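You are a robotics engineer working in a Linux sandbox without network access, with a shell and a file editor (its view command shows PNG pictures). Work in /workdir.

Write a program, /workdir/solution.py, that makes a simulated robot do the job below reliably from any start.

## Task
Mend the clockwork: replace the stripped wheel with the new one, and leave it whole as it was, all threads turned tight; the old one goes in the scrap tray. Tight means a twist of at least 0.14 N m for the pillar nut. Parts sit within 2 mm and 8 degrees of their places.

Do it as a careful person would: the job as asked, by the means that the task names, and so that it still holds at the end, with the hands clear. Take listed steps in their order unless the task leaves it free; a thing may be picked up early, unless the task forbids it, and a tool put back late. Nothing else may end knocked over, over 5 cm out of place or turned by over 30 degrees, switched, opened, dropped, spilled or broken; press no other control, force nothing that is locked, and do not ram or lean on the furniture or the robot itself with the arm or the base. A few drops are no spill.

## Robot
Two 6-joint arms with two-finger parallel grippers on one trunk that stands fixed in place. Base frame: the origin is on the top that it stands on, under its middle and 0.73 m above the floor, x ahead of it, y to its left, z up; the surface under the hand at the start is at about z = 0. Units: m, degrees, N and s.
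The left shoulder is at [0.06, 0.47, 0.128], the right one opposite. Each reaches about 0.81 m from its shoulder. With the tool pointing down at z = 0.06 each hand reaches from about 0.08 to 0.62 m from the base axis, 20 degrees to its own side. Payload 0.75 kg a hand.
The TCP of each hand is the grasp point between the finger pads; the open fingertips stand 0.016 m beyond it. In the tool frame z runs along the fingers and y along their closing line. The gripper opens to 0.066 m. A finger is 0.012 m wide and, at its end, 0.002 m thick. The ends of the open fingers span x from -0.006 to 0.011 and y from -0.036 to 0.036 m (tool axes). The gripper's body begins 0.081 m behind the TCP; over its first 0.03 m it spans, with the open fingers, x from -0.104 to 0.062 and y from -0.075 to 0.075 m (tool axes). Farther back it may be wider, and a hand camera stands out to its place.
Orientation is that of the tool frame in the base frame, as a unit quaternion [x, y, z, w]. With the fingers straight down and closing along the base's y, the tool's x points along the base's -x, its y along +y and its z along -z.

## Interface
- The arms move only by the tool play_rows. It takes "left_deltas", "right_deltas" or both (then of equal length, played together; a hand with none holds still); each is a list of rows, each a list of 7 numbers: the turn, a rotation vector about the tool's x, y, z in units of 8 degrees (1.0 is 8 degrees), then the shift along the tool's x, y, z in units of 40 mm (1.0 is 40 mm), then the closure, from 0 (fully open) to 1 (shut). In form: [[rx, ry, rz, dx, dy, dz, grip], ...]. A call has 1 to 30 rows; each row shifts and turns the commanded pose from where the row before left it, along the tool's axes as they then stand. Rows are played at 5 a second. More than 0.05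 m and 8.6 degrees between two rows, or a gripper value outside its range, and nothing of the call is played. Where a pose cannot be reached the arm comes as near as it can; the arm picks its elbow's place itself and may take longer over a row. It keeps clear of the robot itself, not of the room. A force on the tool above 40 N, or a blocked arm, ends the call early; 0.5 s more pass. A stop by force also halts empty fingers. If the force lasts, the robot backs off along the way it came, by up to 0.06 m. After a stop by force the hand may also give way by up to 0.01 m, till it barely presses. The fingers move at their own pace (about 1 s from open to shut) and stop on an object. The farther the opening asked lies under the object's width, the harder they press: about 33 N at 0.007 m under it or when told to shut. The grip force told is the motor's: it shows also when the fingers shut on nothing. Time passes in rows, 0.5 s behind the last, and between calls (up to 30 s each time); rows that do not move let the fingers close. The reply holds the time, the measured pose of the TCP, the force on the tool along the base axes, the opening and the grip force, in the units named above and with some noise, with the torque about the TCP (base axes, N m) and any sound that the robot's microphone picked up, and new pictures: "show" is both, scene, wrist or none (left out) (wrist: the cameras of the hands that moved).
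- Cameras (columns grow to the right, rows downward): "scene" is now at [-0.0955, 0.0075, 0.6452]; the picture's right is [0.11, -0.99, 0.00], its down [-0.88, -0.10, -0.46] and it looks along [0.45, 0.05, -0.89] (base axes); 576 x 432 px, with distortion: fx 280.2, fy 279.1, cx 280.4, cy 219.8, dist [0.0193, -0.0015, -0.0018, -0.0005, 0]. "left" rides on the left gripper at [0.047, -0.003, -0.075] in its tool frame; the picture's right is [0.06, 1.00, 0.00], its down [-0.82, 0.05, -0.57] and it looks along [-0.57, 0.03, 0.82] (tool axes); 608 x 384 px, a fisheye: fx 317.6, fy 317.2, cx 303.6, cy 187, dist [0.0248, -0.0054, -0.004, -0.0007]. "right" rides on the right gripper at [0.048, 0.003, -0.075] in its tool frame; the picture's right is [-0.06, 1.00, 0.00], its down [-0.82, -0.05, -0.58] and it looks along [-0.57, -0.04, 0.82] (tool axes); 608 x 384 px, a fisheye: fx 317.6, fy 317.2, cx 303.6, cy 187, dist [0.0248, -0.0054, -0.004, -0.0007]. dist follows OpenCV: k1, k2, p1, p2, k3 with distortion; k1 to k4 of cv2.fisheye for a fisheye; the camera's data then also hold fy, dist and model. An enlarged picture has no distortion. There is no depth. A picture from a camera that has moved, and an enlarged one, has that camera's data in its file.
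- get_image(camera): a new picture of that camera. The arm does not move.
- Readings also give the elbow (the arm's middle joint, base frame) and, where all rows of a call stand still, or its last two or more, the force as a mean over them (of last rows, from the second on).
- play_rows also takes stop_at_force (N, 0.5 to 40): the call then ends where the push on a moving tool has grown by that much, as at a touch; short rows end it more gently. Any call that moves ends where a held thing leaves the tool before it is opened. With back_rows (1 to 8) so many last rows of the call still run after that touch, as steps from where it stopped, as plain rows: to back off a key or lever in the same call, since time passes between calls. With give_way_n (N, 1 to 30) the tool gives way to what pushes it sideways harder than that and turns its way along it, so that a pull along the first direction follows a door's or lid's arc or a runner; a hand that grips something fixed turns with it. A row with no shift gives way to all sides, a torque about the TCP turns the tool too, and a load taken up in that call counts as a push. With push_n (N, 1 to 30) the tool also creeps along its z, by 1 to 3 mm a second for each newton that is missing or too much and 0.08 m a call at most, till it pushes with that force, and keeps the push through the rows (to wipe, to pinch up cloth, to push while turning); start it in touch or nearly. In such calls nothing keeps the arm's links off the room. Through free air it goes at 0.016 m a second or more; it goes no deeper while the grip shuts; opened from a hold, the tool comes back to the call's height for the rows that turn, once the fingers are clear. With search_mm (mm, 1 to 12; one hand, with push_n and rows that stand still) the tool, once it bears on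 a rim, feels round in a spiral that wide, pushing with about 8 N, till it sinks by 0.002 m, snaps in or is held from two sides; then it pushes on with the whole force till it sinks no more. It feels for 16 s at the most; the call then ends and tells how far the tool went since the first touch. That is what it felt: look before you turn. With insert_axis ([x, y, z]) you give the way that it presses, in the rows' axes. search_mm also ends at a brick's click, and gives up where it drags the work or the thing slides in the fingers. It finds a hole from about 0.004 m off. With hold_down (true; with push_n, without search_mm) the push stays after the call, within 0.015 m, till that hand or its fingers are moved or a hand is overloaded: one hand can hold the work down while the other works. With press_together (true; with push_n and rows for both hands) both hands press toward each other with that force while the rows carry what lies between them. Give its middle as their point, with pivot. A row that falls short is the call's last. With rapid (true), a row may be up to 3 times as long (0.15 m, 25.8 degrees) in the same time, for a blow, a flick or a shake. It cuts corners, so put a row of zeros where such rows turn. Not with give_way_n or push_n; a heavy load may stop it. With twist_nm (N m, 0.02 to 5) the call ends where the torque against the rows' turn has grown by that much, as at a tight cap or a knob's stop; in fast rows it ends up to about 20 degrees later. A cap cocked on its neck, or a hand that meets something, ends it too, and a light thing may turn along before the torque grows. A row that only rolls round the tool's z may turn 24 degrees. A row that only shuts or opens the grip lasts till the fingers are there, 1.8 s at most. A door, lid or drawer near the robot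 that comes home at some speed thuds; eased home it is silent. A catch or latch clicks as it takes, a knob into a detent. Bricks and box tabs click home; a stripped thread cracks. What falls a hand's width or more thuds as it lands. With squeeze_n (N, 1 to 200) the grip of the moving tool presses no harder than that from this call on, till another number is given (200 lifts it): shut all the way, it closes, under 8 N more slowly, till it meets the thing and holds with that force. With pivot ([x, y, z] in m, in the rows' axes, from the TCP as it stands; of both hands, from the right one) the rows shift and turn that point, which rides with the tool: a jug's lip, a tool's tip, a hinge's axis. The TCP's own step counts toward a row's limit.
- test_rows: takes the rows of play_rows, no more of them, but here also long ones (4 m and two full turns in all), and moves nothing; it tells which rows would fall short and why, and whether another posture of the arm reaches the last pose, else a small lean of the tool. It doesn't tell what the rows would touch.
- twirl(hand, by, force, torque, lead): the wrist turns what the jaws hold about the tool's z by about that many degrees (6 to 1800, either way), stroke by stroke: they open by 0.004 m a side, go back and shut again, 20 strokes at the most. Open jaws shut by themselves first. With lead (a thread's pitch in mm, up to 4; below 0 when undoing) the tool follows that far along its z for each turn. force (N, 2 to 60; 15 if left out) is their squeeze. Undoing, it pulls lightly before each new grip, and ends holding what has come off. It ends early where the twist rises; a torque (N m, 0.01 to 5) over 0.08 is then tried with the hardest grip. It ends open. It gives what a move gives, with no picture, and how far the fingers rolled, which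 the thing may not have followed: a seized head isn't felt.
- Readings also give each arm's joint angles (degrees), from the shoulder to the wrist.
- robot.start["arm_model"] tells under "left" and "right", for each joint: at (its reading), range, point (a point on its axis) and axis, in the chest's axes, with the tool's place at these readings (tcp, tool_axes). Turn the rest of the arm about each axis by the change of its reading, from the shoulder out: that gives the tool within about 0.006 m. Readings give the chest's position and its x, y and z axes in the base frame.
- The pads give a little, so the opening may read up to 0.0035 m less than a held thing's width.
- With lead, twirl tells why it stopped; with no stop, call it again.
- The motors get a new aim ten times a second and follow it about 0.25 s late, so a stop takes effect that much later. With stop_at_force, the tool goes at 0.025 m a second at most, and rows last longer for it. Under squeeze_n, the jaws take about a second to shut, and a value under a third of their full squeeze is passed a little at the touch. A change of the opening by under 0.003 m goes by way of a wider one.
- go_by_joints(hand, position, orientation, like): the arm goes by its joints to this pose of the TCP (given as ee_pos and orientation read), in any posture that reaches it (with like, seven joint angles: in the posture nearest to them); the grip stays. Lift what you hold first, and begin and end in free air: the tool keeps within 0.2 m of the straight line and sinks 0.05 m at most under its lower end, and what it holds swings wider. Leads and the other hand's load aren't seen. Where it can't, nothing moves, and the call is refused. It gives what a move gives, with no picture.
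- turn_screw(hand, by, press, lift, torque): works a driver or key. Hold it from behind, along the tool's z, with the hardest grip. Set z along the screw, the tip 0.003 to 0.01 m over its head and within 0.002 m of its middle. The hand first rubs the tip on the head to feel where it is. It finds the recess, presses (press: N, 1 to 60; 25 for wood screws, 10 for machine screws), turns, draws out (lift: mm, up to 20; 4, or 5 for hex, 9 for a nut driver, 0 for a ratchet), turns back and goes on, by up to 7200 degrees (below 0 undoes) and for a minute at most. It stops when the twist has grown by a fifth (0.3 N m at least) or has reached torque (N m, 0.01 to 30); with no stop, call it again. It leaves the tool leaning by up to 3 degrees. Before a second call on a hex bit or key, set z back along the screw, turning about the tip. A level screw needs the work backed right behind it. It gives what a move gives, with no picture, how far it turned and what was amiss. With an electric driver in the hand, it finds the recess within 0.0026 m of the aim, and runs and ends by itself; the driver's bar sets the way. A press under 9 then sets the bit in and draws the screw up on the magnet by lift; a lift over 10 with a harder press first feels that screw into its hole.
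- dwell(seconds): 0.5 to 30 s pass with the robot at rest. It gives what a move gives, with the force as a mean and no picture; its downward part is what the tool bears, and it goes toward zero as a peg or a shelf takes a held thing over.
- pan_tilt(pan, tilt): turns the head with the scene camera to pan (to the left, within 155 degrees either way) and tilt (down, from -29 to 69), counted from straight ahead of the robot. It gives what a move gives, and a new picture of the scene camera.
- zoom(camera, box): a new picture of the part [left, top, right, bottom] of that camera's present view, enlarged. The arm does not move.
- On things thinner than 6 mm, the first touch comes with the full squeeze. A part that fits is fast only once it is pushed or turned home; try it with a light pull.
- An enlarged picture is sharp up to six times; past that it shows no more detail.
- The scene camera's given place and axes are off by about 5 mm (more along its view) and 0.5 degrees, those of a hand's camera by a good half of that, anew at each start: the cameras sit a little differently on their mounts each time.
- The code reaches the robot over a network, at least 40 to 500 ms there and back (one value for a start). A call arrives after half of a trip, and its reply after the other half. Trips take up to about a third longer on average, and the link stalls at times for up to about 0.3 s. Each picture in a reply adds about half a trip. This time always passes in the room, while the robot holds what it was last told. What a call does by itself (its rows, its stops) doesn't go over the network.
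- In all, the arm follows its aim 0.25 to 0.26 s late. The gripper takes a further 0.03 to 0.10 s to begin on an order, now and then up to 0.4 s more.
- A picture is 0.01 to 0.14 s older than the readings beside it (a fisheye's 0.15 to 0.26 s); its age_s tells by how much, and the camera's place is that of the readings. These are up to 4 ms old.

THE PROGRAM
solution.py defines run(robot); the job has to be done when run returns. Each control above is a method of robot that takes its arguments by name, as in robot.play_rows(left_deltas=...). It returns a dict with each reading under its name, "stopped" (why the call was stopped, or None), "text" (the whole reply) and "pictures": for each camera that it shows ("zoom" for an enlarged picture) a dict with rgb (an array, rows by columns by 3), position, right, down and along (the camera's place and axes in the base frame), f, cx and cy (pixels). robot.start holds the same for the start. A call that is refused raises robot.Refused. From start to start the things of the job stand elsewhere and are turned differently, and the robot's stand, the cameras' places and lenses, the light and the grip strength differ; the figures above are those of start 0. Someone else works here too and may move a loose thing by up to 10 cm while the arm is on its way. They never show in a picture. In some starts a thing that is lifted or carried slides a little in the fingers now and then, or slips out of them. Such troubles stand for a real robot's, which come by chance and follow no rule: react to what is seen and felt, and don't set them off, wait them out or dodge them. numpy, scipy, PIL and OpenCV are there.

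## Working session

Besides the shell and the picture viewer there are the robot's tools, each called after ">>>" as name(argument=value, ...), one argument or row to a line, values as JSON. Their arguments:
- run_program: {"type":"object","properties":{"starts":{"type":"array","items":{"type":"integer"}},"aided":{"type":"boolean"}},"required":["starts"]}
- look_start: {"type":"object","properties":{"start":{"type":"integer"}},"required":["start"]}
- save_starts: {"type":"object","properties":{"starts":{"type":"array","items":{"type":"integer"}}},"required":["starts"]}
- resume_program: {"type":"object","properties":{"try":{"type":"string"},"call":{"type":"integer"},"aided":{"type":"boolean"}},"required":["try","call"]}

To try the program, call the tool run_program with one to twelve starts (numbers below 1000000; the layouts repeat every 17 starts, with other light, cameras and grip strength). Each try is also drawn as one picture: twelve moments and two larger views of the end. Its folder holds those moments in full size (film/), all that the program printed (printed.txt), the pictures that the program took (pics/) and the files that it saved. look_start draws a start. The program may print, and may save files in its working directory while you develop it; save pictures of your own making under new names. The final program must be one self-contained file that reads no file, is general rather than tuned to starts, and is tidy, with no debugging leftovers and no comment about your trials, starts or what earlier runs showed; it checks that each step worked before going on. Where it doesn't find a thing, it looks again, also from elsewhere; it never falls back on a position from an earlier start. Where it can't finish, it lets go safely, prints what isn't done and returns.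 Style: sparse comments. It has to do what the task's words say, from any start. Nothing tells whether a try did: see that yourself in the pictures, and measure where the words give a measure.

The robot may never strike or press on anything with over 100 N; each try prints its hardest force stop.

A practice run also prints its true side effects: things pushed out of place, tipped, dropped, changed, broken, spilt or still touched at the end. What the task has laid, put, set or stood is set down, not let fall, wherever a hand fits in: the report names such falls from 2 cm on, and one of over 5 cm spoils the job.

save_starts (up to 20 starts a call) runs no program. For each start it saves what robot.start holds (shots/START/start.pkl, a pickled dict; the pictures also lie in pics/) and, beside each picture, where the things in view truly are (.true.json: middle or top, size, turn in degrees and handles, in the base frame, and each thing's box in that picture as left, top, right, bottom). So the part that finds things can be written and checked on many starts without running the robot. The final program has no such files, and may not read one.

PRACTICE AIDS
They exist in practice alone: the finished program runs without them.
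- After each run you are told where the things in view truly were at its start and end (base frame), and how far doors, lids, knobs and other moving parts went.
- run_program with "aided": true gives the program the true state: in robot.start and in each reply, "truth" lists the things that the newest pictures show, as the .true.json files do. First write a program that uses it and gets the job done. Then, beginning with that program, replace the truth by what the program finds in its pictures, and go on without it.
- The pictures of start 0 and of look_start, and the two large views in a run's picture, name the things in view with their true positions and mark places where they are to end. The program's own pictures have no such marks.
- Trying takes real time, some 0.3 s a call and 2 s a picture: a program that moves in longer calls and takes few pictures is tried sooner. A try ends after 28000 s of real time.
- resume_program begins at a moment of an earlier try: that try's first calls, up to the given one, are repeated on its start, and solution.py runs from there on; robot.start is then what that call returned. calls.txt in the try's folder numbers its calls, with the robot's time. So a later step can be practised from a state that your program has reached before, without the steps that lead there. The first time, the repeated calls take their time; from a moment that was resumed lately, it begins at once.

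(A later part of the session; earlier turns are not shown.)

```bash
cd /workdir; sed -n 500,1040p solution.py
```

```text
         *[Slab(box(9, 10, (x, y)), 5, 18.9, pace=0) for x in (-35, 35) for y in (-83, 83)],
         *[shape for at in BUSHES for shape in (Rod(4, 19, BUSH_TOP, ANY, 1.2, at),
                                                circle(2.55, BUSH_TOP, at, ANY))],
         *[shape for at in PILLARS for shape in (Rod(4.5, 19, BRIDGE_LOW, ANY, 1.5, at, foot=True),
                                                 Rod(2.5, BRIDGE_LOW, 67, ANY, 1.0, at, rim=False),
                                                 Rod(2.5, 67, STUD_TOP, ANY, 0.6, at, top=1.6))]]

NUT_HEIGHT = 8.8
NUT = [Rod(10.15, 0.4, NUT_HEIGHT - 0.4, ANY, 1.5, foot=True),
       *[shape for z in (0, NUT_HEIGHT) for shape in (circle(9.3, z, look=ANY, pace=1.0), circle(2.9, z, pace=0.4))]]

BRIDGE_OUTLINE = [(7.0, 6.25), (-33.0, 6.4), (-33.0, -9.6), (-8.2, -9.8), (-8.0, -42.1), (-0.8, -83.7),
                  (15.3, -83.8), (12.1, -59.9), (17.05, -20.7)]
BRIDGE = [Slab(BRIDGE_OUTLINE, 0, 3, ANY, 1.5), *[circle(1.97, 3, at, ANY) for at in BUSHES],
          *[circle(2.9, 3, at, ANY) for at in PILLARS]]


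def arbor(low):
    """The shaft above a wheel, and both pivots. The origin is at the tip of the lower pivot."""
    return [Rod(0.35, 0, 1.9, ANY, 0.5, top=1.5, rim=False), Rod(1.5, 1.9, 10, ANY, 1.5, rim=False),
            Rod(2.5, low, 35.8, ANY, 1.2, rim=False), circle(2.5, 35.8, look=ANY, pace=0.4),
            Rod(1.5, 35.8, 39.4, ANY, 0.7, rim=False), Rod(1.5, 39.4, 41.3, ANY, 0.5, top=0.35)]


def wheel(top, inner, outer, spokes):
    windows = []
    for spoke in np.radians(np.arange(spokes) * 360 / spokes - 90):
        arcs = []
        for radius, way in ((inner, -1), (5.0, 1)):
            half = np.arcsin(1.2 / radius)
            angles = spoke + np.linspace(half, 2 * np.pi / spokes - half, 12)[::way]
            arcs.append(np.c_[np.cos(angles), np.sin(angles)] * radius)
        windows.append(np.concatenate(arcs))
    return [*[Slab(window, top - 2, top, hides=False) for window in windows],
            Disc(outer, top - 2, top, windows), Rod(4, top, top + 2, ANY, 1.2), Rod(4.2, top - 5, top - 2, pace=0),
            Rod(2.5, 10, top - 5, ANY, 1.2, rim=False), *arbor(top + 2)]


THIRD_WHEEL = wheel(15.3, 15.4, 18.5, 4)
FOURTH_WHEEL = wheel(18.3, 12.4, 15.5, 3)
ESCAPE_TEETH = [carry(turn(Z, tooth + a), r * X)[:2] for tooth in range(0, 360, 18)
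                for r, a in ((11.2, 0.5), (13.4, 2))]
ESCAPE_WHEEL = [*wheel(21.3, 9.2, 11.2, 5), Slab(ESCAPE_TEETH, 19.3, 21.3, hides=False)]
ANCHOR = [Slab([(11.75, 12.55), (-14.0, 10.2), (-15.0, 5.65), (-3.0, -4.1), (2.9, -4.1), (13.7, 7.95)],
               22.4, 24.4, COOL, 1.0),
          Rod(2.5, 10, 22.4, ANY, 1.5, rim=False, foot=True), *arbor(24.4)]

BLOCK_TOP, HOLE_DEPTH = 18.0, 10.0
BLOCK_HOLES = [(x, y) for x in (-24, 24) for y in (-48, 0, 48)]
BLOCK = [Slab(box(46, 72), 0, BLOCK_TOP, WARM, 2.0, foot=False),
         *[circle(2, BLOCK_TOP, at, pace=0.5) for at in BLOCK_HOLES]]

TRAY_FLOOR = 4.0
TRAY = [Slab(box(39.7, 49.7), 1, 21, WARM, 2.0)]


# ---------------------------------------------------------------- arms

class Trouble(Exception):
    """A step did not work out."""


class NoWay(Trouble):
    """A hand, or what it holds, cannot get to its goal."""


class Missing(Trouble):
    def __init__(self, thing):
        super().__init__(f"the {thing.name} is not where it should be")
        self.thing = thing


FULL_GAP = 66.0
PINCH = np.array([3.6, 0.0, 16.0])  # midway between the ends of the fingers, in the tool's axes
FRICTION = np.array([0.25, 0.55, 0.3, 0.1, 0.1, 0.3])  # how far each joint trails its aim
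MOST_SAG = np.array([1.8, 3, 3, 2, 2, 2])
FINGER = np.array([[(-1.3, 0, 16), (9, 0, 16), (9, 1.5, 16), (-1.3, 1, 16)],
                   [(-12.5, 0, -50), (19, 13, -25), (19, 35, -40), (0, 40, -50)]])  # its end and its root
WRIST, ARM_LENGTH = -200 * Z, 596.0
HAND_VIEW = [180, 0, 430, 250]
WIDE_VIEW = [120, 0, 490, 370]


def hand_down(x, y, z, yaw=90.0, lean=0.0):
    """Fingers down, the camera looking toward yaw; lean tips the wrist back toward the camera."""
    return shift(x, y, z) @ turn(Z, yaw) @ turn(Y, 180 - lean)


def pinch_at(point, yaw=90.0, lean=0.0):
    return hand_down(*point, yaw, lean) @ shift(*-PINCH)


class FingerOutline:
    solid = False

    def __init__(self, gap):
        rows = []
        for side in (1, -1):
            for a, b, outward, count in [((9.0, 0, 15.85), (-1.3, 0, 16), Z, 20),
                                         ((-1.3, 0, 16), (-12.5, 0, -50), -X, 45),
                                         ((9.0, 0.3, 16), (17.4, 10.2, -19), X + Y, 20)]:
                a, b = ((np.array(p) + Y * gap / 2) * (1, side, 1) for p in (a, b))
                points = a + np.linspace(0.1, 0.9, count)[:, None] * (b - a)
                rows.append(edge_rows(points, unit(b - a), outward * (1, side, 1), DARK))
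        self.rows = np.concatenate(rows)

    def edges(self, eye):
        return self.rows


class Arm:
    """One arm. Its read pose is corrected from pictures, and its aim allows for joint friction."""

    JOINTS = (0, 1, 3, 4, 5, 6)

    def __init__(self, robot, side):
        self.robot, self.side = robot, side
        self.links = robot.start["arm_model"][side]
        self.chest = np.array(robot.start["chest position"]) * 1000
        self.shoulder = self.chest + np.array(self.links["point"][1]) * 1000
        self.usual_yaw = 90 if side == "right" else -90
        self.posture = list(robot.start[side + "_joint angles"])
        self.note(robot.start)
        self.aim = self.read
        self.adrift = False  # a call that is cut short leaves the robot's own aim known only roughly
        self.grip = 0.0
        self.mount = np.eye(4)
        self.sag = np.zeros(6)
        # Offsets of the six joints, then x, y and yaw of the table as the scene camera sees it.
        self.errors = np.zeros(9)
        self.doubt = np.diag([1.5, 0.7, 0.7, 2.5, 2.5, 2.5, 6, 6, 0.6]) ** 2
        self.rest_error = np.zeros(6)
        self.fixed = False
        self.part = None
        self.bumps = []  # where the wrist was when a move was blocked

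    def note(self, reply):
        self.read = shift(*np.array(reply[self.side + "_ee_pos"]) * 1000)
        self.read[:3, :3] = Rotation.from_quat(reply[self.side + "_orientation"]).as_matrix()
        self.gap = reply[self.side + "_finger_gap"] * 1000
        self.angles = np.array(reply[self.side + "_joint angles"])[list(self.JOINTS)]
        self.push, self.twist = reply[self.side + "_ft_force"][2], reply[self.side + "_wrist_torque"][2]
        self.jacobian = self.jacobian_at(self.angles)
        return reply

    def jacobian_at(self, angles):
        T, axes, points = np.eye(4), [], []
        for joint, angle in zip(self.JOINTS, angles):
            axis, point = unit(np.array(self.links["axis"][joint])), np.array(self.links["point"][joint]) * 1000
            axes.append(T[:3, :3] @ axis)
            points.append(carry(T, point))
            T = T @ shift(*point) @ turn(axis, angle - self.links["at"][joint]) @ shift(*-point)
        tcp = carry(T, np.array(self.links["tcp"]) * 1000)
        return np.c_[np.radians(np.cross(axes, tcp - points)), axes].T

    # Where the hand truly is

    def error_effects(self):
        yaw = np.r_[np.radians(np.cross(Z, self.read[:3, 3])), Z]
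        return np.c_[self.jacobian, np.eye(6)[:, :2], yaw]

    @property
    def pose(self):
        return moved(self.read, self.error_effects() @ self.errors + self.rest_error)

    def correct(self, pose):
        """Take in a hand pose that was measured from a picture."""
        A, seen = self.error_effects(), step_between(self.read, pose)
        doubt = self.doubt + np.diag([0.03] * 6 + [0] * 3) ** 2
        gain = doubt @ A.T @ inv(A @ doubt @ A.T + np.diag(np.repeat([1.0, 0.3], 3)) ** 2)
        self.errors = self.errors + gain @ (seen - A @ self.errors)
        self.doubt = doubt - gain @ A @ doubt
        self.rest_error = seen - A @ self.errors
        self.fixed = True

    def look(self, view=HAND_VIEW):
        picture = Picture(self.robot.zoom(camera=self.side, box=view)["pictures"]["zoom"])
        for side in (1, -1):
            picture.cover(carry(inv(self.mount), (FINGER.reshape(-1, 3) + Y * self.gap / 2) * (1, side, 1)))
        picture.camera = self.pose @ self.mount
        return picture

    def find_mount(self):
        """Find where the camera sits on the hand from the outline of the open fingers."""
        picture = Picture(self.robot.zoom(camera=self.side, box=WIDE_VIEW)["pictures"]["zoom"])
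        given = inv(picture.read) @ self.read
        fingers = [FingerOutline(self.gap)]
        fit = picture.find(fingers, [shift(z=z) @ given for z in range(-9, 10, 3)], (5, 0.4), 36, keep=5)
        fit = picture.fit(fingers, fit.pose, (5, 0.4), 4, expected=given)
        self.mount = inv(fit.pose)
        return fit.score > 0.55

    # Moving

    def rows_to(self, aims, far, wide):
        rows, last = [], self.aim
        for aim in aims:
            step = step_between(last, aim)
            count = max(1, int(np.ceil(max(norm(step[:3]) / far, norm(step[3:]) / wide))))
            for _ in range(count):
                R = last[:3, :3]
                row = np.r_[R.T @ step[3:] / count / 8, R.T @ step[:3] / count / 40, self.grip]
                rows.append(row.round(7).tolist())
                last = moved(last, step / count)
        return rows

    def play(self, aims, **options):
        rows = self.rows_to(aims, *((100, 25.5) if options.get("rapid") else (38, 7.8)))
        for first in range(0, len(rows), 30):
            reply = self.note(self.robot.play_rows(**{self.side + "_deltas": rows[first:first + 30]}, **options))
            if reply["stopped"] or "out of reach" in reply["text"]:
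                self.aim, self.adrift = self.read, True
                if not reply["stopped"]:
                    raise NoWay(f"the {self.side} arm is at the end of its reach")
                if not self.is_empty:
                    self.bumps.append(carry(self.pose, WRIST))
                raise Trouble(reply["stopped"])
        self.aim = aims[-1]

    def open_to(self, gap, squeeze=200):
        self.grip = float(np.clip(1 - gap / FULL_GAP, 0, 1))
        self.play([self.aim], squeeze_n=squeeze)

    @property
    def is_empty(self):
        return self.gap < 1.2

    @property
    def behind(self):
        """How far each joint is behind its aim, apart from its sag."""
        return np.linalg.solve(self.jacobian, step_between(self.read, self.aim)) - self.sag

    def learn_sag(self, way, rate):
        expected = np.where(way != 0, way * FRICTION, np.clip(self.behind, -FRICTION, FRICTION))
        self.sag = np.clip(self.sag + rate * np.clip(self.behind - expected, -0.8, 0.8), -MOST_SAG, MOST_SAG)

    def nudge(self, turns, pace=4.0, free=True):
        """A short move. Each joint's aim first takes up its friction, so that all start together."""
        way = np.sign(turns) * (np.abs(turns) > 0.02)
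        start, step = moved(self.read, self.jacobian @ (self.sag + way * FRICTION)), self.jacobian @ turns
        count = int(np.ceil(max(norm(step[:3]), 3 * norm(step[3:]), 0.1) / pace))
        self.play([moved(start, step * min(k / count, 1)) for k in range(1, count + 2)])
        if free:
            self.learn_sag(way, 0.3)
        return way

    def relax(self):
        self.nudge(np.zeros(6), free=False)

    def plan(self, goal, point, height, tilt):
        """Joint turns toward a goal, exact sideways at a point of the tool. The big joints move
        in jerks, so they are left alone while height and tilt are within their allowances."""
        lever = np.eye(6)
        lever[:3, 3:] = np.radians(np.cross(np.eye(3), self.pose[:3, :3] @ point)).T
        weigh = lever / np.array([0.1, 0.1, height, tilt, tilt, 0.3])[:, None]
        J, error = weigh @ self.jacobian, weigh @ step_between(self.pose, goal)
        plans = []
        for big in ([], [0], [1], [2], [0, 1], [0, 2], [1, 2], [0, 1, 2]):
            turns = np.zeros(6)
            turns[big + [3, 4, 5]] = np.linalg.lstsq(J[:, big + [3, 4, 5]], error, rcond=None)[0]
            plans.append((norm(J @ turns - error) ** 2 + len(big), turns))
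        return min(plans, key=lambda p: p[0])[1]

    def miss(self, goal, point=PINCH):
        return np.r_[carry(goal, point) - carry(self.pose, point), step_between(self.pose, goal)[3:]]

    def settle(self, goal, points=(PINCH,), side=0.8, height=0.8, tilt=0.8, tries=10):
        """Nudge until the given points of the tool are on their marks, coming down in stages."""
        middle, sag, least_drop = np.mean(points, 0), self.sag, np.inf
        for attempt in range(tries + 1):
            miss = self.miss(goal, middle)
            aside, drop = max(norm(self.miss(goal, point)[:2]) for point in points), -miss[2]
            if (np.abs([aside, drop, norm(miss[3:5]), miss[5]]) < (side, 1.3 * height, 1.7 * tilt, 1.2)).all():
                return
            least_drop = min(least_drop, drop)
            spare = max(0, least_drop) if aside > 3.5 else max(0, 0.3 * (drop - 4), drop - 16)
            if attempt < tries:
                self.nudge(self.plan(shift(z=spare) @ goal, middle, height, tilt))
            if self.push > 11:
                break
        if self.push > 11 or aside > side + 3 or abs(drop) > height + 5:
            self.sag = sag
            raise Trouble(f"something is in the way of the {self.side} hand")

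    def aim_for(self, goal):
        return moved(goal, step_between(self.pose, self.read) + self.jacobian @ self.sag)

    def drawn_in(self, goal):
        """The goal, moved toward the shoulder if it lies beyond the arm's length."""
        out = carry(self.aim_for(goal), WRIST) - self.shoulder
        beyond = norm(out[:2]) - np.sqrt(max(ARM_LENGTH ** 2 - out[2] ** 2, 0))
        return shift(*-unit(out[:2]) * np.clip(beyond, 0, 30)) @ goal

    def bearing(self, T):
        return heading(T[:3, 3] - self.shoulder)

    def stretch(self, T):
        return norm(T[:2, 3] - self.shoulder[:2])

    def strain(self, T):
        """How awkward a pose is for pointing back at the shoulder, or for lying where a move was blocked."""
        backward = -T[:2, 2] @ unit(T[:2, 3] - self.shoulder[:2])
        return 15 * max(0, backward - 0.25) + sum(10 * (norm((carry(T, WRIST) - at)[:2]) < 70) for at in self.bumps)

    def yaw_of(self, T):
        """A hand pose's yaw, counted the way round that the wrist can go."""
        return self.bearing(T) + wrap(heading(T[:3, 1]) - 90 - self.bearing(T))

    def path(self, start, goals, pace=30.0):
        """Poses along straight lines through the goals, easing in and out of each."""
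        poses = []
        for last, goal in zip([start, *goals], goals):
            spin = np.r_[0, 0, 0, Z * (self.yaw_of(goal) - self.yaw_of(last))]
            step = step_between(moved(last, spin), goal)
            count = int(np.ceil(1.57 * max(norm(step[:3]) / pace, norm(step[3:] + spin[3:]) * 2 / pace))) + 1
            shares = (1 - np.cos(np.linspace(0, np.pi, count + 1)[1:])) / 2
            poses += [moved(moved(last, spin * s), step * s) for s in shares]
        return poses

    def can_reach(self, *goals):
        aims = self.path(self.aim, [self.aim_for(goal) for goal in goals], 150)
        reply = self.robot.test_rows(**{self.side + "_deltas": self.rows_to(aims, 1000, 180)[:30]})
        return "fall short" not in reply["text"]

    def glide(self, *goals):
        """A long move through free air."""
        aims = [self.aim, *map(self.aim_for, goals)]
        self.play(self.path(aims[0], aims[1:]) + aims[-1:], rapid=True)
        last = [step for step in map(step_between, aims, aims[1:]) if norm(step) > 5][-1:]
        turns = np.linalg.solve(self.jacobian, sum(last, np.zeros(6)))
        self.learn_sag(np.sign(turns) * (np.abs(turns) > 1.5), 0.6)

    def go_by_joints(self, goal):
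        try:
            reply = self.note(self.robot.go_by_joints(
                hand=self.side, position=(goal[:3, 3] / 1000).tolist(), like=self.posture,
                orientation=Rotation.from_matrix(goal[:3, :3]).as_quat().tolist()))
        except self.robot.Refused:
            return
        self.adrift, self.sag = bool(reply["stopped"]), np.zeros(6)
        self.aim = self.read if self.adrift else goal

    def turns_for(self, shift_by):
        return np.linalg.solve(self.jacobian, np.r_[shift_by, 0, 0, 0])

    def rise(self, height):
        goal = self.read[2, 3] + height
        self.nudge(self.turns_for(height * Z), pace=3.0, free=False)
        if self.read[2, 3] < goal - max(2, height / 4):
            self.nudge(self.turns_for((goal + 1 - self.read[2, 3]) * Z), pace=3.0, free=False)

    def lower(self, goal, point=PINCH, beyond=3.0):
        """Step down toward the goal until something bears the hand. Tells the height left over."""
        step, drag = 2.5, None
        for _ in range(24):
            before = self.miss(goal, point)
            if before[2] > beyond:
                break
            way = self.nudge(self.turns_for(np.r_[0.6 * before[:2], -step]), pace=1.3, free=False)
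            gained = self.miss(goal, point)[2] - before[2]
            drag = min(self.push, 6.0) if drag is None else drag
            if gained < 0.6 and (self.push > drag + 4 or step > 5):
                break
            if gained > 0.6 and self.push < drag + 1.5:
                self.learn_sag(way, 0.2)
            step = step + 1 if gained < 0.6 else 2.5
        return -self.miss(goal, point)[2]


# ---------------------------------------------------------------- the bench

CELL = 2.0
GRID = np.dstack(np.meshgrid(np.arange(-130, 500, CELL), np.arange(-480, 480, CELL), indexing="ij"))
POLE, POLE_RADIUS = np.array([-22.0, 0.0]), 20.0  # carries the robot's head
POLE_FOOT = np.hypot(np.maximum(GRID[..., 0], 0), GRID[..., 1]) < 54
LEAFLET_SLOPE, LEAFLET_TOP = 0.33, 265.0
HAND_OUTLINE = np.array([(x, y * side, z) for side in (1, -1) for z in (-81, -130) for x, y in
                         [(-104, 0), (-104, 22), (-80, 22), (-55, 22), (-20, 50), (-20, 75), (0, 75),
                          (20, 75), (20, 50), (62, 14)]]
                        + [*lifted(ring(45, 8), -235), (62, 0, -66), (0, 36, 16), (0, -36, 16)])


def disc(radius):
    return cv2.getStructuringElement(cv2.MORPH_ELLIPSE, (2 * round(radius / CELL) + 1,) * 2)


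def opened(mask, radius):
    return cv2.morphologyEx(mask.astype(np.uint8), cv2.MORPH_OPEN, disc(radius)) > 0


def patches(mask):
    count, labels = cv2.connectedComponents(mask.astype(np.uint8))
    return [labels == k for k in range(1, count)]


def distance_from(mask):
    return cv2.distanceTransform((~mask).astype(np.uint8), cv2.DIST_L2, 5) * CELL


def cell_of(points):
    index = np.round((np.asarray(points)[..., :2] - GRID[0, 0]) / CELL).astype(int)
    return tuple(np.clip(index, 0, np.array(GRID.shape[:2]) - 1).T)


class Bench:
    """The table as the head camera sees it, charted on a grid."""

    pose = np.eye(4)

    def __init__(self, robot):
        self.robot = robot
        self.trim = np.eye(4)
        self.whole = self.bare = self.warm = self.red = self.top = self.wall = None
        self.room = self.to_leaflet = self.gaze = self.changed = None
        self.first_charts = {}

    def turn_head(self, pan, tilt):
        self.gaze = pan, tilt
        self.whole = Picture(self.robot.pan_tilt(pan=pan, tilt=tilt)["pictures"]["scene"])

    def view(self, at, half_x, half_y):
        corners = carry(inv(self.whole.read), lifted(box(half_x, half_y, at), 20))
        pixels = np.clip(self.whole.project(corners), 0, self.whole.size).round().astype(int)
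        reply = self.robot.zoom(camera="scene", box=[*pixels.min(0).tolist(), *pixels.max(0).tolist()])
        picture = Picture(reply["pictures"]["zoom"])
        picture.camera = picture.read @ self.trim
        return picture

    def chart(self):
        picture = self.view((160, -20), 290, 470)
        rgb = picture.colours(picture.project(carry(inv(picture.camera), np.dstack([GRID, 0 * GRID[..., 0]]))))
        first = self.first_charts.setdefault(self.gaze, rgb)
        self.changed = opened(np.linalg.norm(np.log((rgb + 14) / (first + 14)), axis=2) > 0.15, 4)
        warm = tones(rgb)[1]
        self.warm = warm - np.percentile(warm[50:-70, 90:-90], 20)
        self.red = np.log((rgb[..., 0] + 14) * (rgb[..., 2] + 14) / (rgb[..., 1] + 14) ** 2) > 0.2
        self.bare = (self.warm < 0.11) & ~POLE_FOOT
        table = max(patches(opened(self.bare, 4)), key=np.sum)
        near, self.wall = np.percentile(GRID[table][:, 0], (0.3, 99.7))
        self.top = (GRID[..., 0] > near + 2) & (GRID[..., 0] < self.wall - 6)
        self.room = distance_from(~(self.bare & self.top))
        behind = GRID[..., 0] > self.wall - 12
        large = cv2.morphologyEx((~self.bare & self.top).astype(np.uint8), cv2.MORPH_OPEN, np.ones((61, 61)))
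        tall = [patch for patch in patches(large) if (patch & behind).any()]
        self.to_leaflet = distance_from(np.any(tall + [np.zeros_like(behind)], 0))

    def level(self, picture, pose):
        """Trim the camera's pose so that a thing seen in this pose stands flat on the table."""
        self.trim = inv(picture.read) @ upright(pose) @ inv(pose) @ picture.camera
        self.first_charts.clear()
        self.chart()

    def oblongs(self, size, red=False):
        """Poses of the warm or red patches, those nearest to this size first."""
        found = []
        for patch in patches(opened((self.warm > 0.33) & (self.red == red) & self.top & (self.to_leaflet > 0), 3)):
            middle, sides, angle = cv2.minAreaRect(GRID[patch].astype(np.float32))
            pose = shift(*middle) @ turn(Z, wrap(angle + 90 * (sides[0] > sides[1]), 180))
            found.append((norm(np.sort(sides) - size), pose))
        return [pose for misfit, pose in sorted(found, key=lambda f: f[0]) if misfit < 70]

    def small_things(self):
        """Where something smaller than a hand lies."""
        covered = cv2.morphologyEx((~self.bare).astype(np.uint8), cv2.MORPH_CLOSE, disc(4)) > 0
        return opened(covered & ~opened(covered, 26) & self.top & (self.to_leaflet > 10), 4)

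    def seen_at(self, point, z):
        """The point at this height on the head camera's line of sight through another."""
        ray = point - self.whole.read[:3, 3]
        return point + ray * (z - point[2]) / ray[2]

    def view_of(self, patch):
        """A picture of a patch of the chart, with all else blanked out."""
        low, high = GRID[patch].min(0), GRID[patch].max(0)
        picture = self.view(self.seen_at(np.r_[(low + high) / 2, 0], 20)[:2], *np.maximum((high - low) / 2, (50, 70)))
        rays = picture.rays(np.dstack(np.indices(picture.covered.shape)[::-1])) @ picture.camera[:3, :3].T
        on_table = picture.camera[:3, 3] - rays * picture.camera[2, 3] / rays[:, 2:]
        picture.covered[:] = ~patch[cell_of(on_table)].reshape(picture.covered.shape)
        return picture

    def free_spots(self, radius, taken):
        room = self.room
        for at, size in taken:
            room = np.minimum(room, np.linalg.norm(GRID - at[:2], axis=2) - size)
        return GRID[::5, ::5][room[::5, ::5] > radius]

    def is_bare(self, picture, at, radius):
        """Whether a hand camera shows nothing but table round this spot."""
        points = carry(inv(picture.camera), lifted(GRID[np.linalg.norm(GRID - at, axis=2) < radius], 0))
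        if not picture.shows(points).any():
            return False
        warm = tones(picture.colours(picture.project(points[picture.shows(points)])[None]))[1]
        return np.mean(warm > np.percentile(warm, 30) + 0.5) < 0.05

    def is_filled(self, tray):
        """Whether something lies on the red floor of the tray."""
        floor = inside(carry(tray, lifted(box(26, 36), 0))[:, :2], GRID.reshape(-1, 2))
        return np.mean((self.changed | ~self.red).ravel()[floor]) > 0.012

    def relief(self, things, part):
        """How high the things stand over each cell. Unknown things away from the part count as low."""
        unknown = ~self.bare & (np.linalg.norm(GRID - part.at[:2], axis=2) > part.radius + 6)
        table = min(carry(part.pose, part.corners)[:, 2].min(), 3)
        relief = np.float32(np.where(unknown, 8, table - 1.2))
        tops = [carry(thing.pose, shape.corners()[1]) for thing in things for shape in thing.shapes if shape.solid]
        for top in sorted(tops, key=lambda top: top[:, 2].max()):
            cv2.fillPoly(relief, [np.int32(cell_of(top)[::-1]).T.copy()], top[:, 2].max())
        return relief

    def clearance(self, hand):
        """How far a hand in this pose stays from the wall, the leaflet, the pole and what lies low."""
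        points = carry(hand, HAND_OUTLINE)
        leaflet = self.to_leaflet[cell_of(points - np.outer(points[:, 2], X * LEAFLET_SLOPE))]
        leaflet = np.maximum(leaflet, points[:, 2] - LEAFLET_TOP)
        pole = np.linalg.norm(points[:, :2] - POLE, axis=1) - POLE_RADIUS
        low = np.clip(self.room[cell_of(points)], points[:, 2] - STUD_TOP, points[:, 2] - 10)[:-2]
        return float(min(self.wall - points[:, 0].max(), leaflet.min(), pole.min(), low.min()))


# ---------------------------------------------------------------- things and parts

class Thing:
    """Something that lies on the bench, on another thing, or in a hand. Its place may be unknown."""

    astray = seated = False

    def __init__(self, name, shapes, on, local=None):
        self.name, self.shapes, self.on, self.local = name, shapes, on, local
        self.lost = local is None
        self.corners = np.concatenate([points for shape in shapes for points in shape.corners()])

    @property
    def pose(self):
        return self.on.pose @ self.local

    def put(self, on, pose):
        self.on, self.local, self.lost = on, inv(on.pose) @ pose, False

    def is_under(self, point):
        return not self.lost and (np.abs(carry(inv(self.pose), point)) < self.corners.max(0))[:2].all()
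```

```bash
cd /workdir; sed -n 1040,1500p solution.py
```

```text
class Part(Thing):
    """A part of the clockwork. It is pinched at hold, and its guides enter its seat from entry above."""

    facing, twists, guides = 90, [0], [(0, 0, 0)]

    def __init__(self, name, shapes, frame, home):
        super().__init__(name, shapes, frame, home)
        self.home, self.seated, self.failed_grips = home, True, []
        self.middle = (self.corners.min(0) + self.corners.max(0)) / 2
        self.radius = np.linalg.norm(self.corners - self.middle, axis=1).max()

    @property
    def at(self):
        return carry(self.pose, self.middle)

    @property
    def lean(self):
        """The lean of the hand that holds the part upright."""
        return float(np.degrees(np.arctan2(-self.local[0, 2], -self.local[2, 2])))

    @property
    def is_held_square(self):
        return abs(self.lean) < 19

    def credit(self, T):
        """How much a match counts for in this pose before the camera."""
        return 1.0

    def hold_near(self, point):
        return self.hold

    def opening_for(self, hand):
        return self.opening

    def grounded(self, T, along=Z):
        return shift(*-along / along[2] * carry(T, self.corners)[:, 2].min()) @ T

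    def above_ground(self, T, eye):
        """One view tells depth poorly: a pose under the table is drawn up along the line of sight."""
        return max(T, self.grounded(T, eye - carry(T, self.middle)), key=lambda pose: pose[2, 3])

    def at_rest(self, T):
        """The nearest pose in which the part could lie on a level face."""
        tip = min((tilt - tilt_of(T) for tilt in self.resting_tilts), key=abs)
        return moved(T @ shift(*self.middle), np.r_[0, 0, 0, tip * unit(np.cross(Z, T[:3, 2]))]) @ shift(*-self.middle)

    def grips(self, pose):
        """Hand poses for taking the part, each with a measure of how awkward the hold is."""
        tilt = tilt_of(pose)
        if tilt < 20:
            return [(abs(lean - 1) / 6 + min(abs(wrap(yaw, self.period)), self.period / 8) / 6,
                     pose @ pinch_at(self.hold, self.facing + yaw, lean))
                    for yaw in self.grip_yaws for lean in self.leans]
        options, ground = [], carry(pose, self.corners)[:, 2].min()
        skews = range(-165, 181, 15) if tilt > 160 else (0, 15, -15, 30, -30)
        for side, lean, skew in product((1, -1), range(-36, 49, 6), skews):
            slant, hand = abs(tilt + side * lean), hand_down(0, 0, 0, heading(side * pose[:3, 2]) + skew, lean)
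            hand = shift(*self.slanted_hold(pose, slant, hand[:3, 2])) @ hand @ shift(*-PINCH)
            too_low = max(0, ground + 0.7 - carry(hand, FINGER[0])[:, 2].min())
            cost = slant / 6 + 8 * (slant > 49) + max(0, slant - 138) + 20 * abs(hand[:3, 1] @ pose[:3, 2])
            options.append((cost, shift(z=too_low) @ hand))
        return options

    def slanted_hold(self, pose, slant, along):
        """Where fingers end that point along this way, at this slant to the part's axis."""
        return carry(pose, self.middle) + 4 * along


class Nut(Part):
    OVER = shift(z=NUT_HEIGHT) @ turn(X, 180)
    hold, width, leans = 3.0 * Z, 18.5, [0, 24, -24]
    period, entry, grip_yaws, resting_tilts = 12, STUD_TOP - THREAD_TOP, range(0, 360, 12), (0, 90, 180)

    def __init__(self, name, frame, at):
        super().__init__(name, NUT, frame, shift(*at, BRIDGE_TOP))

    @property
    def opening(self):
        return 26.0 if self.astray else 32.0

    def put(self, on, pose):
        """Both faces look alike, so the nut is taken to have turned the least, or tipped the way it moved."""
        up, tipped = self.pose[:3, 2], carry(pose, self.middle) - self.at
        up = up - 0.5 * Z * np.sign(tipped[:2] @ up[:2]) * (abs(up[2]) < 0.5 < abs(pose[2, 2]))
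        super().put(on, pose if pose[:3, 2] @ up > 0 else pose @ self.OVER)


class Bridge(Part):
    hold, width, opening = np.array([4.5, -21, -1.0]), 24.0, 40.0
    # Narrower holds for where room is short, each with the yaw of the hand.
    spare_holds = [((-17, -1.7, -1), 0), ((-27, -1.7, -1), 0), ((3.4, -53, -1), 91), ((5.6, -73, -1), 99)]
    period, entry, guides = 360, STUD_TOP - BRIDGE_LOW, lifted(PILLARS, 0)
    leans, resting_tilts = [0, 15, -15, 30, -30], (0, 180)

    def __init__(self, frame):
        super().__init__("bridge", BRIDGE, frame, shift(z=BRIDGE_LOW))

    @property
    def is_held_square(self):
        hold = self.hold_near(carry(inv(self.local), PINCH))
        return abs(self.lean) < 11 and hold is self.hold and self.local[0, 1] < 0

    def credit(self, T):
        """Seen edge on, it would match any straight edge."""
        return min(1.0, 0.25 + 1.5 * abs(T[:3, 2] @ unit(T[:3, 3])))

    def hold_near(self, point):
        return min(self.hold, *(at for at, _ in self.spare_holds), key=lambda hold: norm(hold - point))

    def opening_for(self, hand):
        if self.hold_near(carry(inv(self.pose) @ hand, PINCH)) is not self.hold:
            return 29.0
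        return 35.0 if self.astray else self.opening

    def grips(self, pose):
        over, options = tilt_of(pose) > 90, []
        holds = [(0, self.hold, 90), (7, self.hold, -90)]
        holds += [(8, at, yaw + half) for at, yaw in self.spare_holds for half in (0, 180)]
        for (cost, at, yaw), lean in product(holds, self.leans):
            hand = pose @ pinch_at(at + 5 * Z * over, yaw, lean + 180 * over) @ shift(z=-abs(lean) / 15)
            options.append((cost + abs(lean) / 3 + 20 * abs(hand[2, 1]), hand))
        if tilt_of(pose) > 170:  # held like this, it can be stood on its edge and tipped over
            options.append((-25, pose @ pinch_at((-20.5, -1.7, 1.3), 0, 145)))
        return options


class Arbor(Part):
    width, opening, entry = 3.4, 20.0, BUSH_TOP - PLATE_TOP
    grip_yaws, leans, twists = range(0, 360, 6), [0, 12, -12, 25, -25], [0, -8, 8, -16, 16]

    def __init__(self, name, shapes, frame, bush, hold, period, resting_tilts):
        super().__init__(name, shapes, frame, shift(*BUSHES[bush], PLATE_TOP))
        self.hold, self.period, self.resting_tilts = hold * Z, period, resting_tilts
        self.facing = 132 if period == 360 else 90

    def slanted_hold(self, pose, slant, along):
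        if slant < 44:
            return carry(pose, self.hold + (1 + slant / 12) * Z)
        return carry(pose, self.hold + 6 * Z if slant < 94 else 4 * Z) + 3 * along


# ---------------------------------------------------------------- the job

TRAVEL_HEIGHT = 88.0
PARKED = {"left": hand_down(130, 290, 320, -70), "right": hand_down(130, -290, 320, 70)}
POSSIBLE, LIKELY, SURE = 0.33, 0.45, 0.62  # how well a part's edges must match
SNUG, TIGHT_ENOUGH, TIGHT = 0.15, 0.18, 0.26  # N m


def cramp(clearance):
    return (np.maximum(0, 22 - np.array(clearance)) / 5) ** 2


class Job:
    def __init__(self, robot):
        self.robot = robot
        self.bench = Bench(robot)
        self.arms = self.right, self.left = Arm(robot, "right"), Arm(robot, "left")
        self.frame = frame = Thing("frame", FRAME, self.bench)
        self.block, self.tray = Thing("block", BLOCK, self.bench), Thing("scrap tray", TRAY, self.bench)
        self.fixtures = [self.frame, self.block, self.tray]
        self.nuts = [Nut("near nut", frame, PILLARS[0]), Nut("far nut", frame, PILLARS[1])]
        self.bridge = Bridge(frame)
        self.old = Arbor("stripped wheel", THIRD_WHEEL, frame, 0, 24, 90, (0, 37, 125))
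        self.new = Arbor("new wheel", THIRD_WHEEL, frame, 0, 24, 90, (0, 37, 125))
        self.fourth = Arbor("fourth wheel", FOURTH_WHEEL, frame, 1, 24, 120, (0, 48, 123))
        self.escape = Arbor("escape wheel", ESCAPE_WHEEL, frame, 2, 26, 72, (0, 60, 120))
        self.anchor = Arbor("anchor", ANCHOR, frame, 3, 27, 360, (0, 80, 90))
        self.new.on, self.new.lost, self.new.seated = self.bench, True, False
        self.stack = [self.new, self.fourth, self.escape, self.anchor, self.bridge, *self.nuts]
        self.parts = [self.old, *self.stack]
        self.anchor_checked = self.bridge_tried = False
        self.bad_spots = []

    def shapes_of(self, thing):
        return thing.shapes + [shape for part in self.parts if part.on is thing
                               for shape in placed(part.shapes, part.local)]

    def others(self, part):
        return [thing for thing in self.fixtures + self.parts if thing is not part and not thing.lost]

    def fixture_under(self, point):
        return next((thing for thing in self.fixtures if thing.is_under(point)), None)

    def hunt(self, part, picture, near, reach):
        known = [shape for thing in self.others(part) for shape in placed(thing.shapes, thing.pose)]
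        for other in self.parts:
            if other is not part and other.on is self.bench and not other.lost and not other.astray:
                picture.cover_shapes(other.shapes, inv(picture.camera) @ other.pose)
        if self.old.on is self.tray:
            picture.cover(carry(inv(picture.camera) @ self.tray.pose, self.tray.corners * (0.8, 0.8, 2)))
        return max(picture.hunt(part, near, reach, known), key=lambda f: f.score)

    # Finding things with the head camera

    def find_oblong(self, thing):
        size = 2 * thing.shapes[0].outline[2] + 4
        places = [rough for rough in self.bench.oblongs(size, red=thing is self.tray)
                  if not any(other is not thing and other.is_under(rough[:3, 3]) for other in self.fixtures)]
        best, view = Fit(None), None
        for rough in places[:3] if thing.lost else [thing.pose, *places[:3]]:
            picture = self.bench.view(rough[:2, 3], 100, 135)
            poses = spun(rough, [half + a for half in (0, 180) for a in range(-9, 10, 3)])
            poses = [pose for pose in poses if thing.lost or pose[:3, 0] @ thing.pose[:3, 0] > 0]
            fit = picture.locate(self.shapes_of(thing), poses, (8, 8, 8, 0.5, 0.5, 3), 24, 5)
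            if fit.score > best.score:
                best, view = fit, picture
            if best.score > 0.55:
                break
        if best.score < 0.36:
            return False
        if thing is self.frame and thing.lost:
            self.bench.level(view, best.pose)
        thing.put(self.bench, upright(best.pose))
        return True

    def fell_back(self, bridge):
        """Brass on brass is hard to find, so a bridge that fell over its pillars is sought there first."""
        if not bridge.lost or norm((carry(inv(self.frame.pose), bridge.at) - bridge.middle)[:2]) > 10:
            return False
        picture = self.bench.view(self.frame.pose[:2, 3], 100, 135)
        frame = picture.locate(FRAME, [self.frame.pose], (8, 8, 8, 0.5, 0.5, 3), 24, 5).pose
        fit = picture.locate(BRIDGE, [frame @ shift(z=z) @ bridge.home for z in (0, 3, 6)], (0.4, 0.4, 2, 2, 2, 0.6), 1)
        if fit.score > 0.41:
            bridge.put(self.frame, self.frame.pose @ inv(frame) @ fit.pose)
            bridge.astray = False
        return not bridge.lost

    def find_part(self, part, least):
        if part is self.bridge and self.fell_back(part):
            return True
        bench = self.bench
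        last = bench.seen_at(self.frame.pose[:3, 3] if part.local is None else part.at, 0)[:2]
        likely = (bench.changed & bench.top | bench.small_things() & (part is self.new)) & ~POLE_FOOT
        if part.local is not None:
            likely |= np.linalg.norm(GRID - last, axis=2) < part.radius
        best = Fit(np.eye(4))

        def worth(fit):
            at = carry(fit.pose, part.middle)
            in_vain = sum(norm((hand[:3, 3] - at)[:2]) < 35 for hand in part.failed_grips)
            return fit.score - 0.06 * in_vain - part.astray * min(0.1, norm(bench.seen_at(at, 0)[:2] - last) / 1000)

        for patch in sorted(patches(distance_from(likely) < 7), key=lambda p: norm(GRID[p].mean(0) - last))[:12]:
            middle = np.r_[GRID[patch].mean(0), 0]
            height = 40 if self.frame.is_under(bench.seen_at(middle, 40)) else 12
            reach = np.linalg.norm(GRID[patch] - middle[:2], axis=1).max()
            fit = self.hunt(part, bench.view_of(patch), bench.seen_at(middle, height), reach)
            best = max(best, fit, key=worth)
            if worth(best) > SURE:
                break
        if best.score < least:
            return False
        at = carry(best.pose, part.middle)
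        if part.on in self.fixtures and norm(bench.seen_at(at, 0)[:2] - last) < 14:
            return True
        on_table, sight_line = not self.fixture_under(at), bench.seen_at(at, 100) - at
        part.put(bench, part.grounded(best.pose, sight_line) if on_table else best.pose)
        around = bench.relief(self.others(part), part)[np.linalg.norm(GRID - at[:2], axis=2) < part.radius]
        part.astray = (best.score < LIKELY or tilt_of(part.pose) > 8 or not on_table
                       or len(part.failed_grips) > 1 or part.astray and around.max() > 0)
        if not part.astray:
            level = upright(part.pose @ shift(*part.middle), part.at[2]) @ shift(*-part.middle)
            part.put(bench, part.grounded(level, sight_line))
        return True

    def survey(self, things):
        """With the arms out of the way, chart the table and look for these things."""
        for arm in self.arms:
            self.park(arm)
        for pan, tilt, least in ((0, 66, LIKELY), (-30, 62, LIKELY), (30, 62, LIKELY), (0, 66, POSSIBLE)):
            self.bench.turn_head(pan, tilt)
            self.bench.chart()
            things = [thing for thing in things
                      if not (self.find_oblong(thing) if thing in self.fixtures
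                              else not self.frame.lost and self.find_part(thing, least))]
            if not things:
                return

    # Moving about

    def unfold(self):
        for arm in self.arms:
            x, y, z = arm.read[:3, 3]
            up = max(0, 330 - z) if arm.stretch(arm.read) < 420 else 0
            arm.glide(shift(-5, 0, up) @ arm.read, shift(min(-30, 235 - x), 0, up) @ arm.read)
        for arm in 2 * sorted(self.arms, key=lambda arm: -arm.stretch(arm.read)):
            if not self.is_parked(arm):
                arm.go_by_joints(PARKED[arm.side])
        for arm in self.arms:
            self.park(arm)
            for beside in (50, -50, 0):
                if arm.find_mount():
                    break
                arm.glide(PARKED[arm.side] @ shift(beside))
            else:
                raise Trouble(f"the {arm.side} camera does not show its fingers")

    def raised(self, arm, hand):
        lowest = carry(hand, PINCH)[2]
        if arm.part:
            lowest = min(lowest, carry(hand @ arm.part.local, arm.part.corners)[:, 2].min())
        return shift(z=max(0, TRAVEL_HEIGHT - lowest)) @ hand

    def route(self, arm, goal):
        """Up, across by the way that leaves enough room, and down."""
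        start, end = self.raised(arm, arm.pose), self.raised(arm, goal)
        enough = min(self.bench.clearance(start), self.bench.clearance(end), 20) - 3
        side = np.sign(arm.shoulder[1])
        vias = [shift(x - T[0, 3], y * side - T[1, 3]) @ T
                for x in (140, 190, 240) for y in (0, 100, 170, 240) for T in (start, end)]
        vias.sort(key=lambda T: norm((T - start)[:3, 3]) + norm((T - end)[:3, 3]))
        ways = [[end]] + [[via, end] for via in vias]
        way = max(ways, key=lambda way: min(enough, *map(self.bench.clearance, arm.path(start, way))))
        return [*map(arm.drawn_in, [start, *way]), goal]

    def travel(self, arm, goal):
        arm.glide(*self.route(arm, arm.drawn_in(goal)))

    def is_parked(self, arm):
        return norm((arm.pose - PARKED[arm.side])[:3, 3]) < 60

    def park(self, arm):
        if not self.is_parked(arm):
            with suppress(NoWay):
                self.travel(arm, PARKED[arm.side])
        if arm.adrift:
            arm.go_by_joints(PARKED[arm.side])
        if not self.is_parked(arm):
            raise NoWay(f"the {arm.side} arm cannot get out of the way")

    def easiest(self, arm, hands, costs=0.0):
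        """The number of the hand pose in reach that costs least and has most room."""
        room = np.array([min(map(self.bench.clearance, (hand, hand @ shift(z=-45)))) for hand in hands])
        order = np.argsort(costs + cramp(room) + [arm.strain(hand) for hand in hands], kind="stable")
        for k in order[room[order] > 0][:100]:
            if arm.can_reach(*self.route(arm, hands[k])):
                return k
        raise NoWay(f"the {arm.side} hand cannot get there")

    # Looking with a hand camera

    def look(self, arm, view=HAND_VIEW):
        """A picture with the held part measured and then blanked out."""
        picture = arm.look(view)
        if arm.part:
            self.see_held(arm, picture)
            picture.cover_shapes(arm.part.shapes, inv(arm.mount) @ arm.part.local)
        return picture

    def see_held(self, arm, picture):
        part = arm.part
        if arm.is_empty:
            raise Trouble(f"the {part.name} has left the fingers")
        back = inv(arm.mount)
        fit = picture.fit(part.shapes, back @ part.local, (0.8, 0.3, 0.4, 0.3, 0.7, 3), 8, axes=back[:3, :3])
        fit.pose = arm.mount @ fit.pose
        slid = [pose for tip in range(-12, 13, 4) for down in (0, 3, 6) for pose in
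                spun(shift(*PINCH + down * Z) @ turn(Y, tip) @ shift(*-PINCH) @ part.local, part.twists)]
        other = picture.locate(part.shapes, slid, (2, 0.5, 1.5, 0.5, 2.5, 4), 4, 6, camera=arm.mount)
        fit = other if other.score > 1.15 * fit.score + 0.02 else fit
        if fit.score > 0.25:
            part.local = fit.pose

    def fix(self, arm):
        """Correct the hand's pose from a picture of the frame."""
        picture = self.look(arm, HAND_VIEW if arm.fixed else WIDE_VIEW)
        shapes, T = self.shapes_of(self.frame), inv(picture.camera) @ self.frame.pose
        fit = picture.find(shapes, [T], (3, 0.5), 20, 2)
        if fit.score < 0.45 or not arm.fixed:
            poses = [T @ shift(z=z) @ turn(Z, a) for z in (-8, 0, 8) for a in range(-8, 9, 2)]
            rough = picture.find(shapes, poses, (10, 4), 90, 5, 3)
            fit = max(fit, picture.fit(shapes, rough.pose, (10, 4), 6), key=lambda f: f.score)
        pose = self.frame.pose @ inv(arm.mount @ fit.pose)
        if fit.score < 0.33:
            raise Missing(self.frame)
        arm.correct(pose)
        picture.camera = arm.pose @ arm.mount
        return picture

    def see(self, thing, picture, poses, spread, reach):
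        fit = picture.locate(thing.shapes, poses, spread, reach, 5)
        if fit.score < (0.25 if thing.astray else 0.33):
            raise Missing(thing)
        thing.put(thing.on, fit.pose)

    def see_standing(self, part, picture):
        """Measure how an arbor leans and is turned in its hole."""
        leans = [np.eye(4)] + [turn((x, y, 0), 7) for x, y in ring(1, 6)]
        poses = [pose for lean in leans for pose in
                 spun(upright(part.pose, part.pose[2, 3]) @ lean, np.arange(0, part.period, 8) - part.period / 2)]
        self.see(part, picture, poses, (0.6, 0.6, 0.6, 5, 5, 6), 1.5)

    def see_bridge(self, picture):
        """Measure how the bridge lies on its pillars."""
        home = self.frame.pose @ self.bridge.home
        middle = shift(*np.mean(PILLARS, 0))
        leans = [np.eye(4)] + [turn((x, y, 0), a) for x, y in ring(1, 8) for a in (4, 8)]
        poses = [home @ shift(z=z) @ middle @ lean @ inv(middle) for z in (0, 2.5, 5) for lean in leans]
        self.see(self.bridge, picture, poses, (0.3, 0.3, 1.5, 2, 2, 0.6), 1)

    def sight(self, arm, thing, first=False):
        """Bring the hand and the thing that it works at into one picture."""
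        if thing is self.frame:
            return self.fix(arm)
        picture = self.look(arm, WIDE_VIEW if first else HAND_VIEW)
        covered = picture.covered.copy()
        for part in self.parts:
            if part.on is thing:
                picture.cover_shapes(part.shapes, inv(picture.camera) @ part.pose)
        if thing.astray:
            self.see(thing, picture, spun(thing.pose, range(-10, 11, 5)), (3, 3, 1.5, 2, 2, 2), 20 if first else 3)
        elif first:
            self.see(thing, picture, spun(thing.pose, (0, -3, 3)), (4, 4, 2, 0.6, 0.6, 2), 16)
        else:
            self.see(thing, picture, [thing.pose], (1.5, 1.5, 0.8, 0.3, 0.3, 0.6), 3)
        picture.covered = covered
        return picture

    def meet_frame(self, arm):
        lean = 0 if arm is self.right else 12
        self.travel(arm, self.frame.pose @ turn(Z, arm.usual_yaw) @ hand_down(-45, 0, 135, 0, lean))
        self.fix(arm)

    def inspect(self, arm, part):
        """Look from above at how a stray part lies."""
        hands = [pinch_at(np.r_[part.at[:2], TRAVEL_HEIGHT + 4], arm.usual_yaw + yaw)
                 for yaw in np.roll([0, 70, -70, 130, -130], -len(part.failed_grips))]
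        part.failed_grips.append(hands[0])  # until it has been seen there
        hand = hands[self.easiest(arm, hands)]
        arm.open_to(FULL_GAP)
        self.travel(arm, hand)
        fit = self.hunt(part, self.look(arm), part.at, 25)
        if fit.score < POSSIBLE:
            raise Missing(part)
        part.failed_grips.pop()
        part.put(self.bench, fit.pose)

    # Taking and placing

    def close_on(self, arm, part, squeeze=200):
        arm.open_to(0, squeeze)
        if not 0.55 * part.width < arm.gap < part.width + 2.5:
            arm.open_to(max(part.opening, arm.gap + 6))
            raise Missing(part)

    def grasp(self, arm, part):
        self.close_on(arm, part)
        local = inv(arm.pose) @ part.pose
        square = swing(local[:3, 2], local[:3, 2] * (1, 0, 1)) @ local
        hold = part.hold_near(carry(inv(local), PINCH))
        square[:3, 3] += carry(local, hold) * (1, 0, 1) - carry(square, hold)
        arm.part, part.on, part.local = part, arm, square
        part.seated, part.astray, part.failed_grips = False, False, []

    def release(self, arm, on, pose):
        part = arm.part
        arm.relax()
        arm.open_to(part.opening)
```

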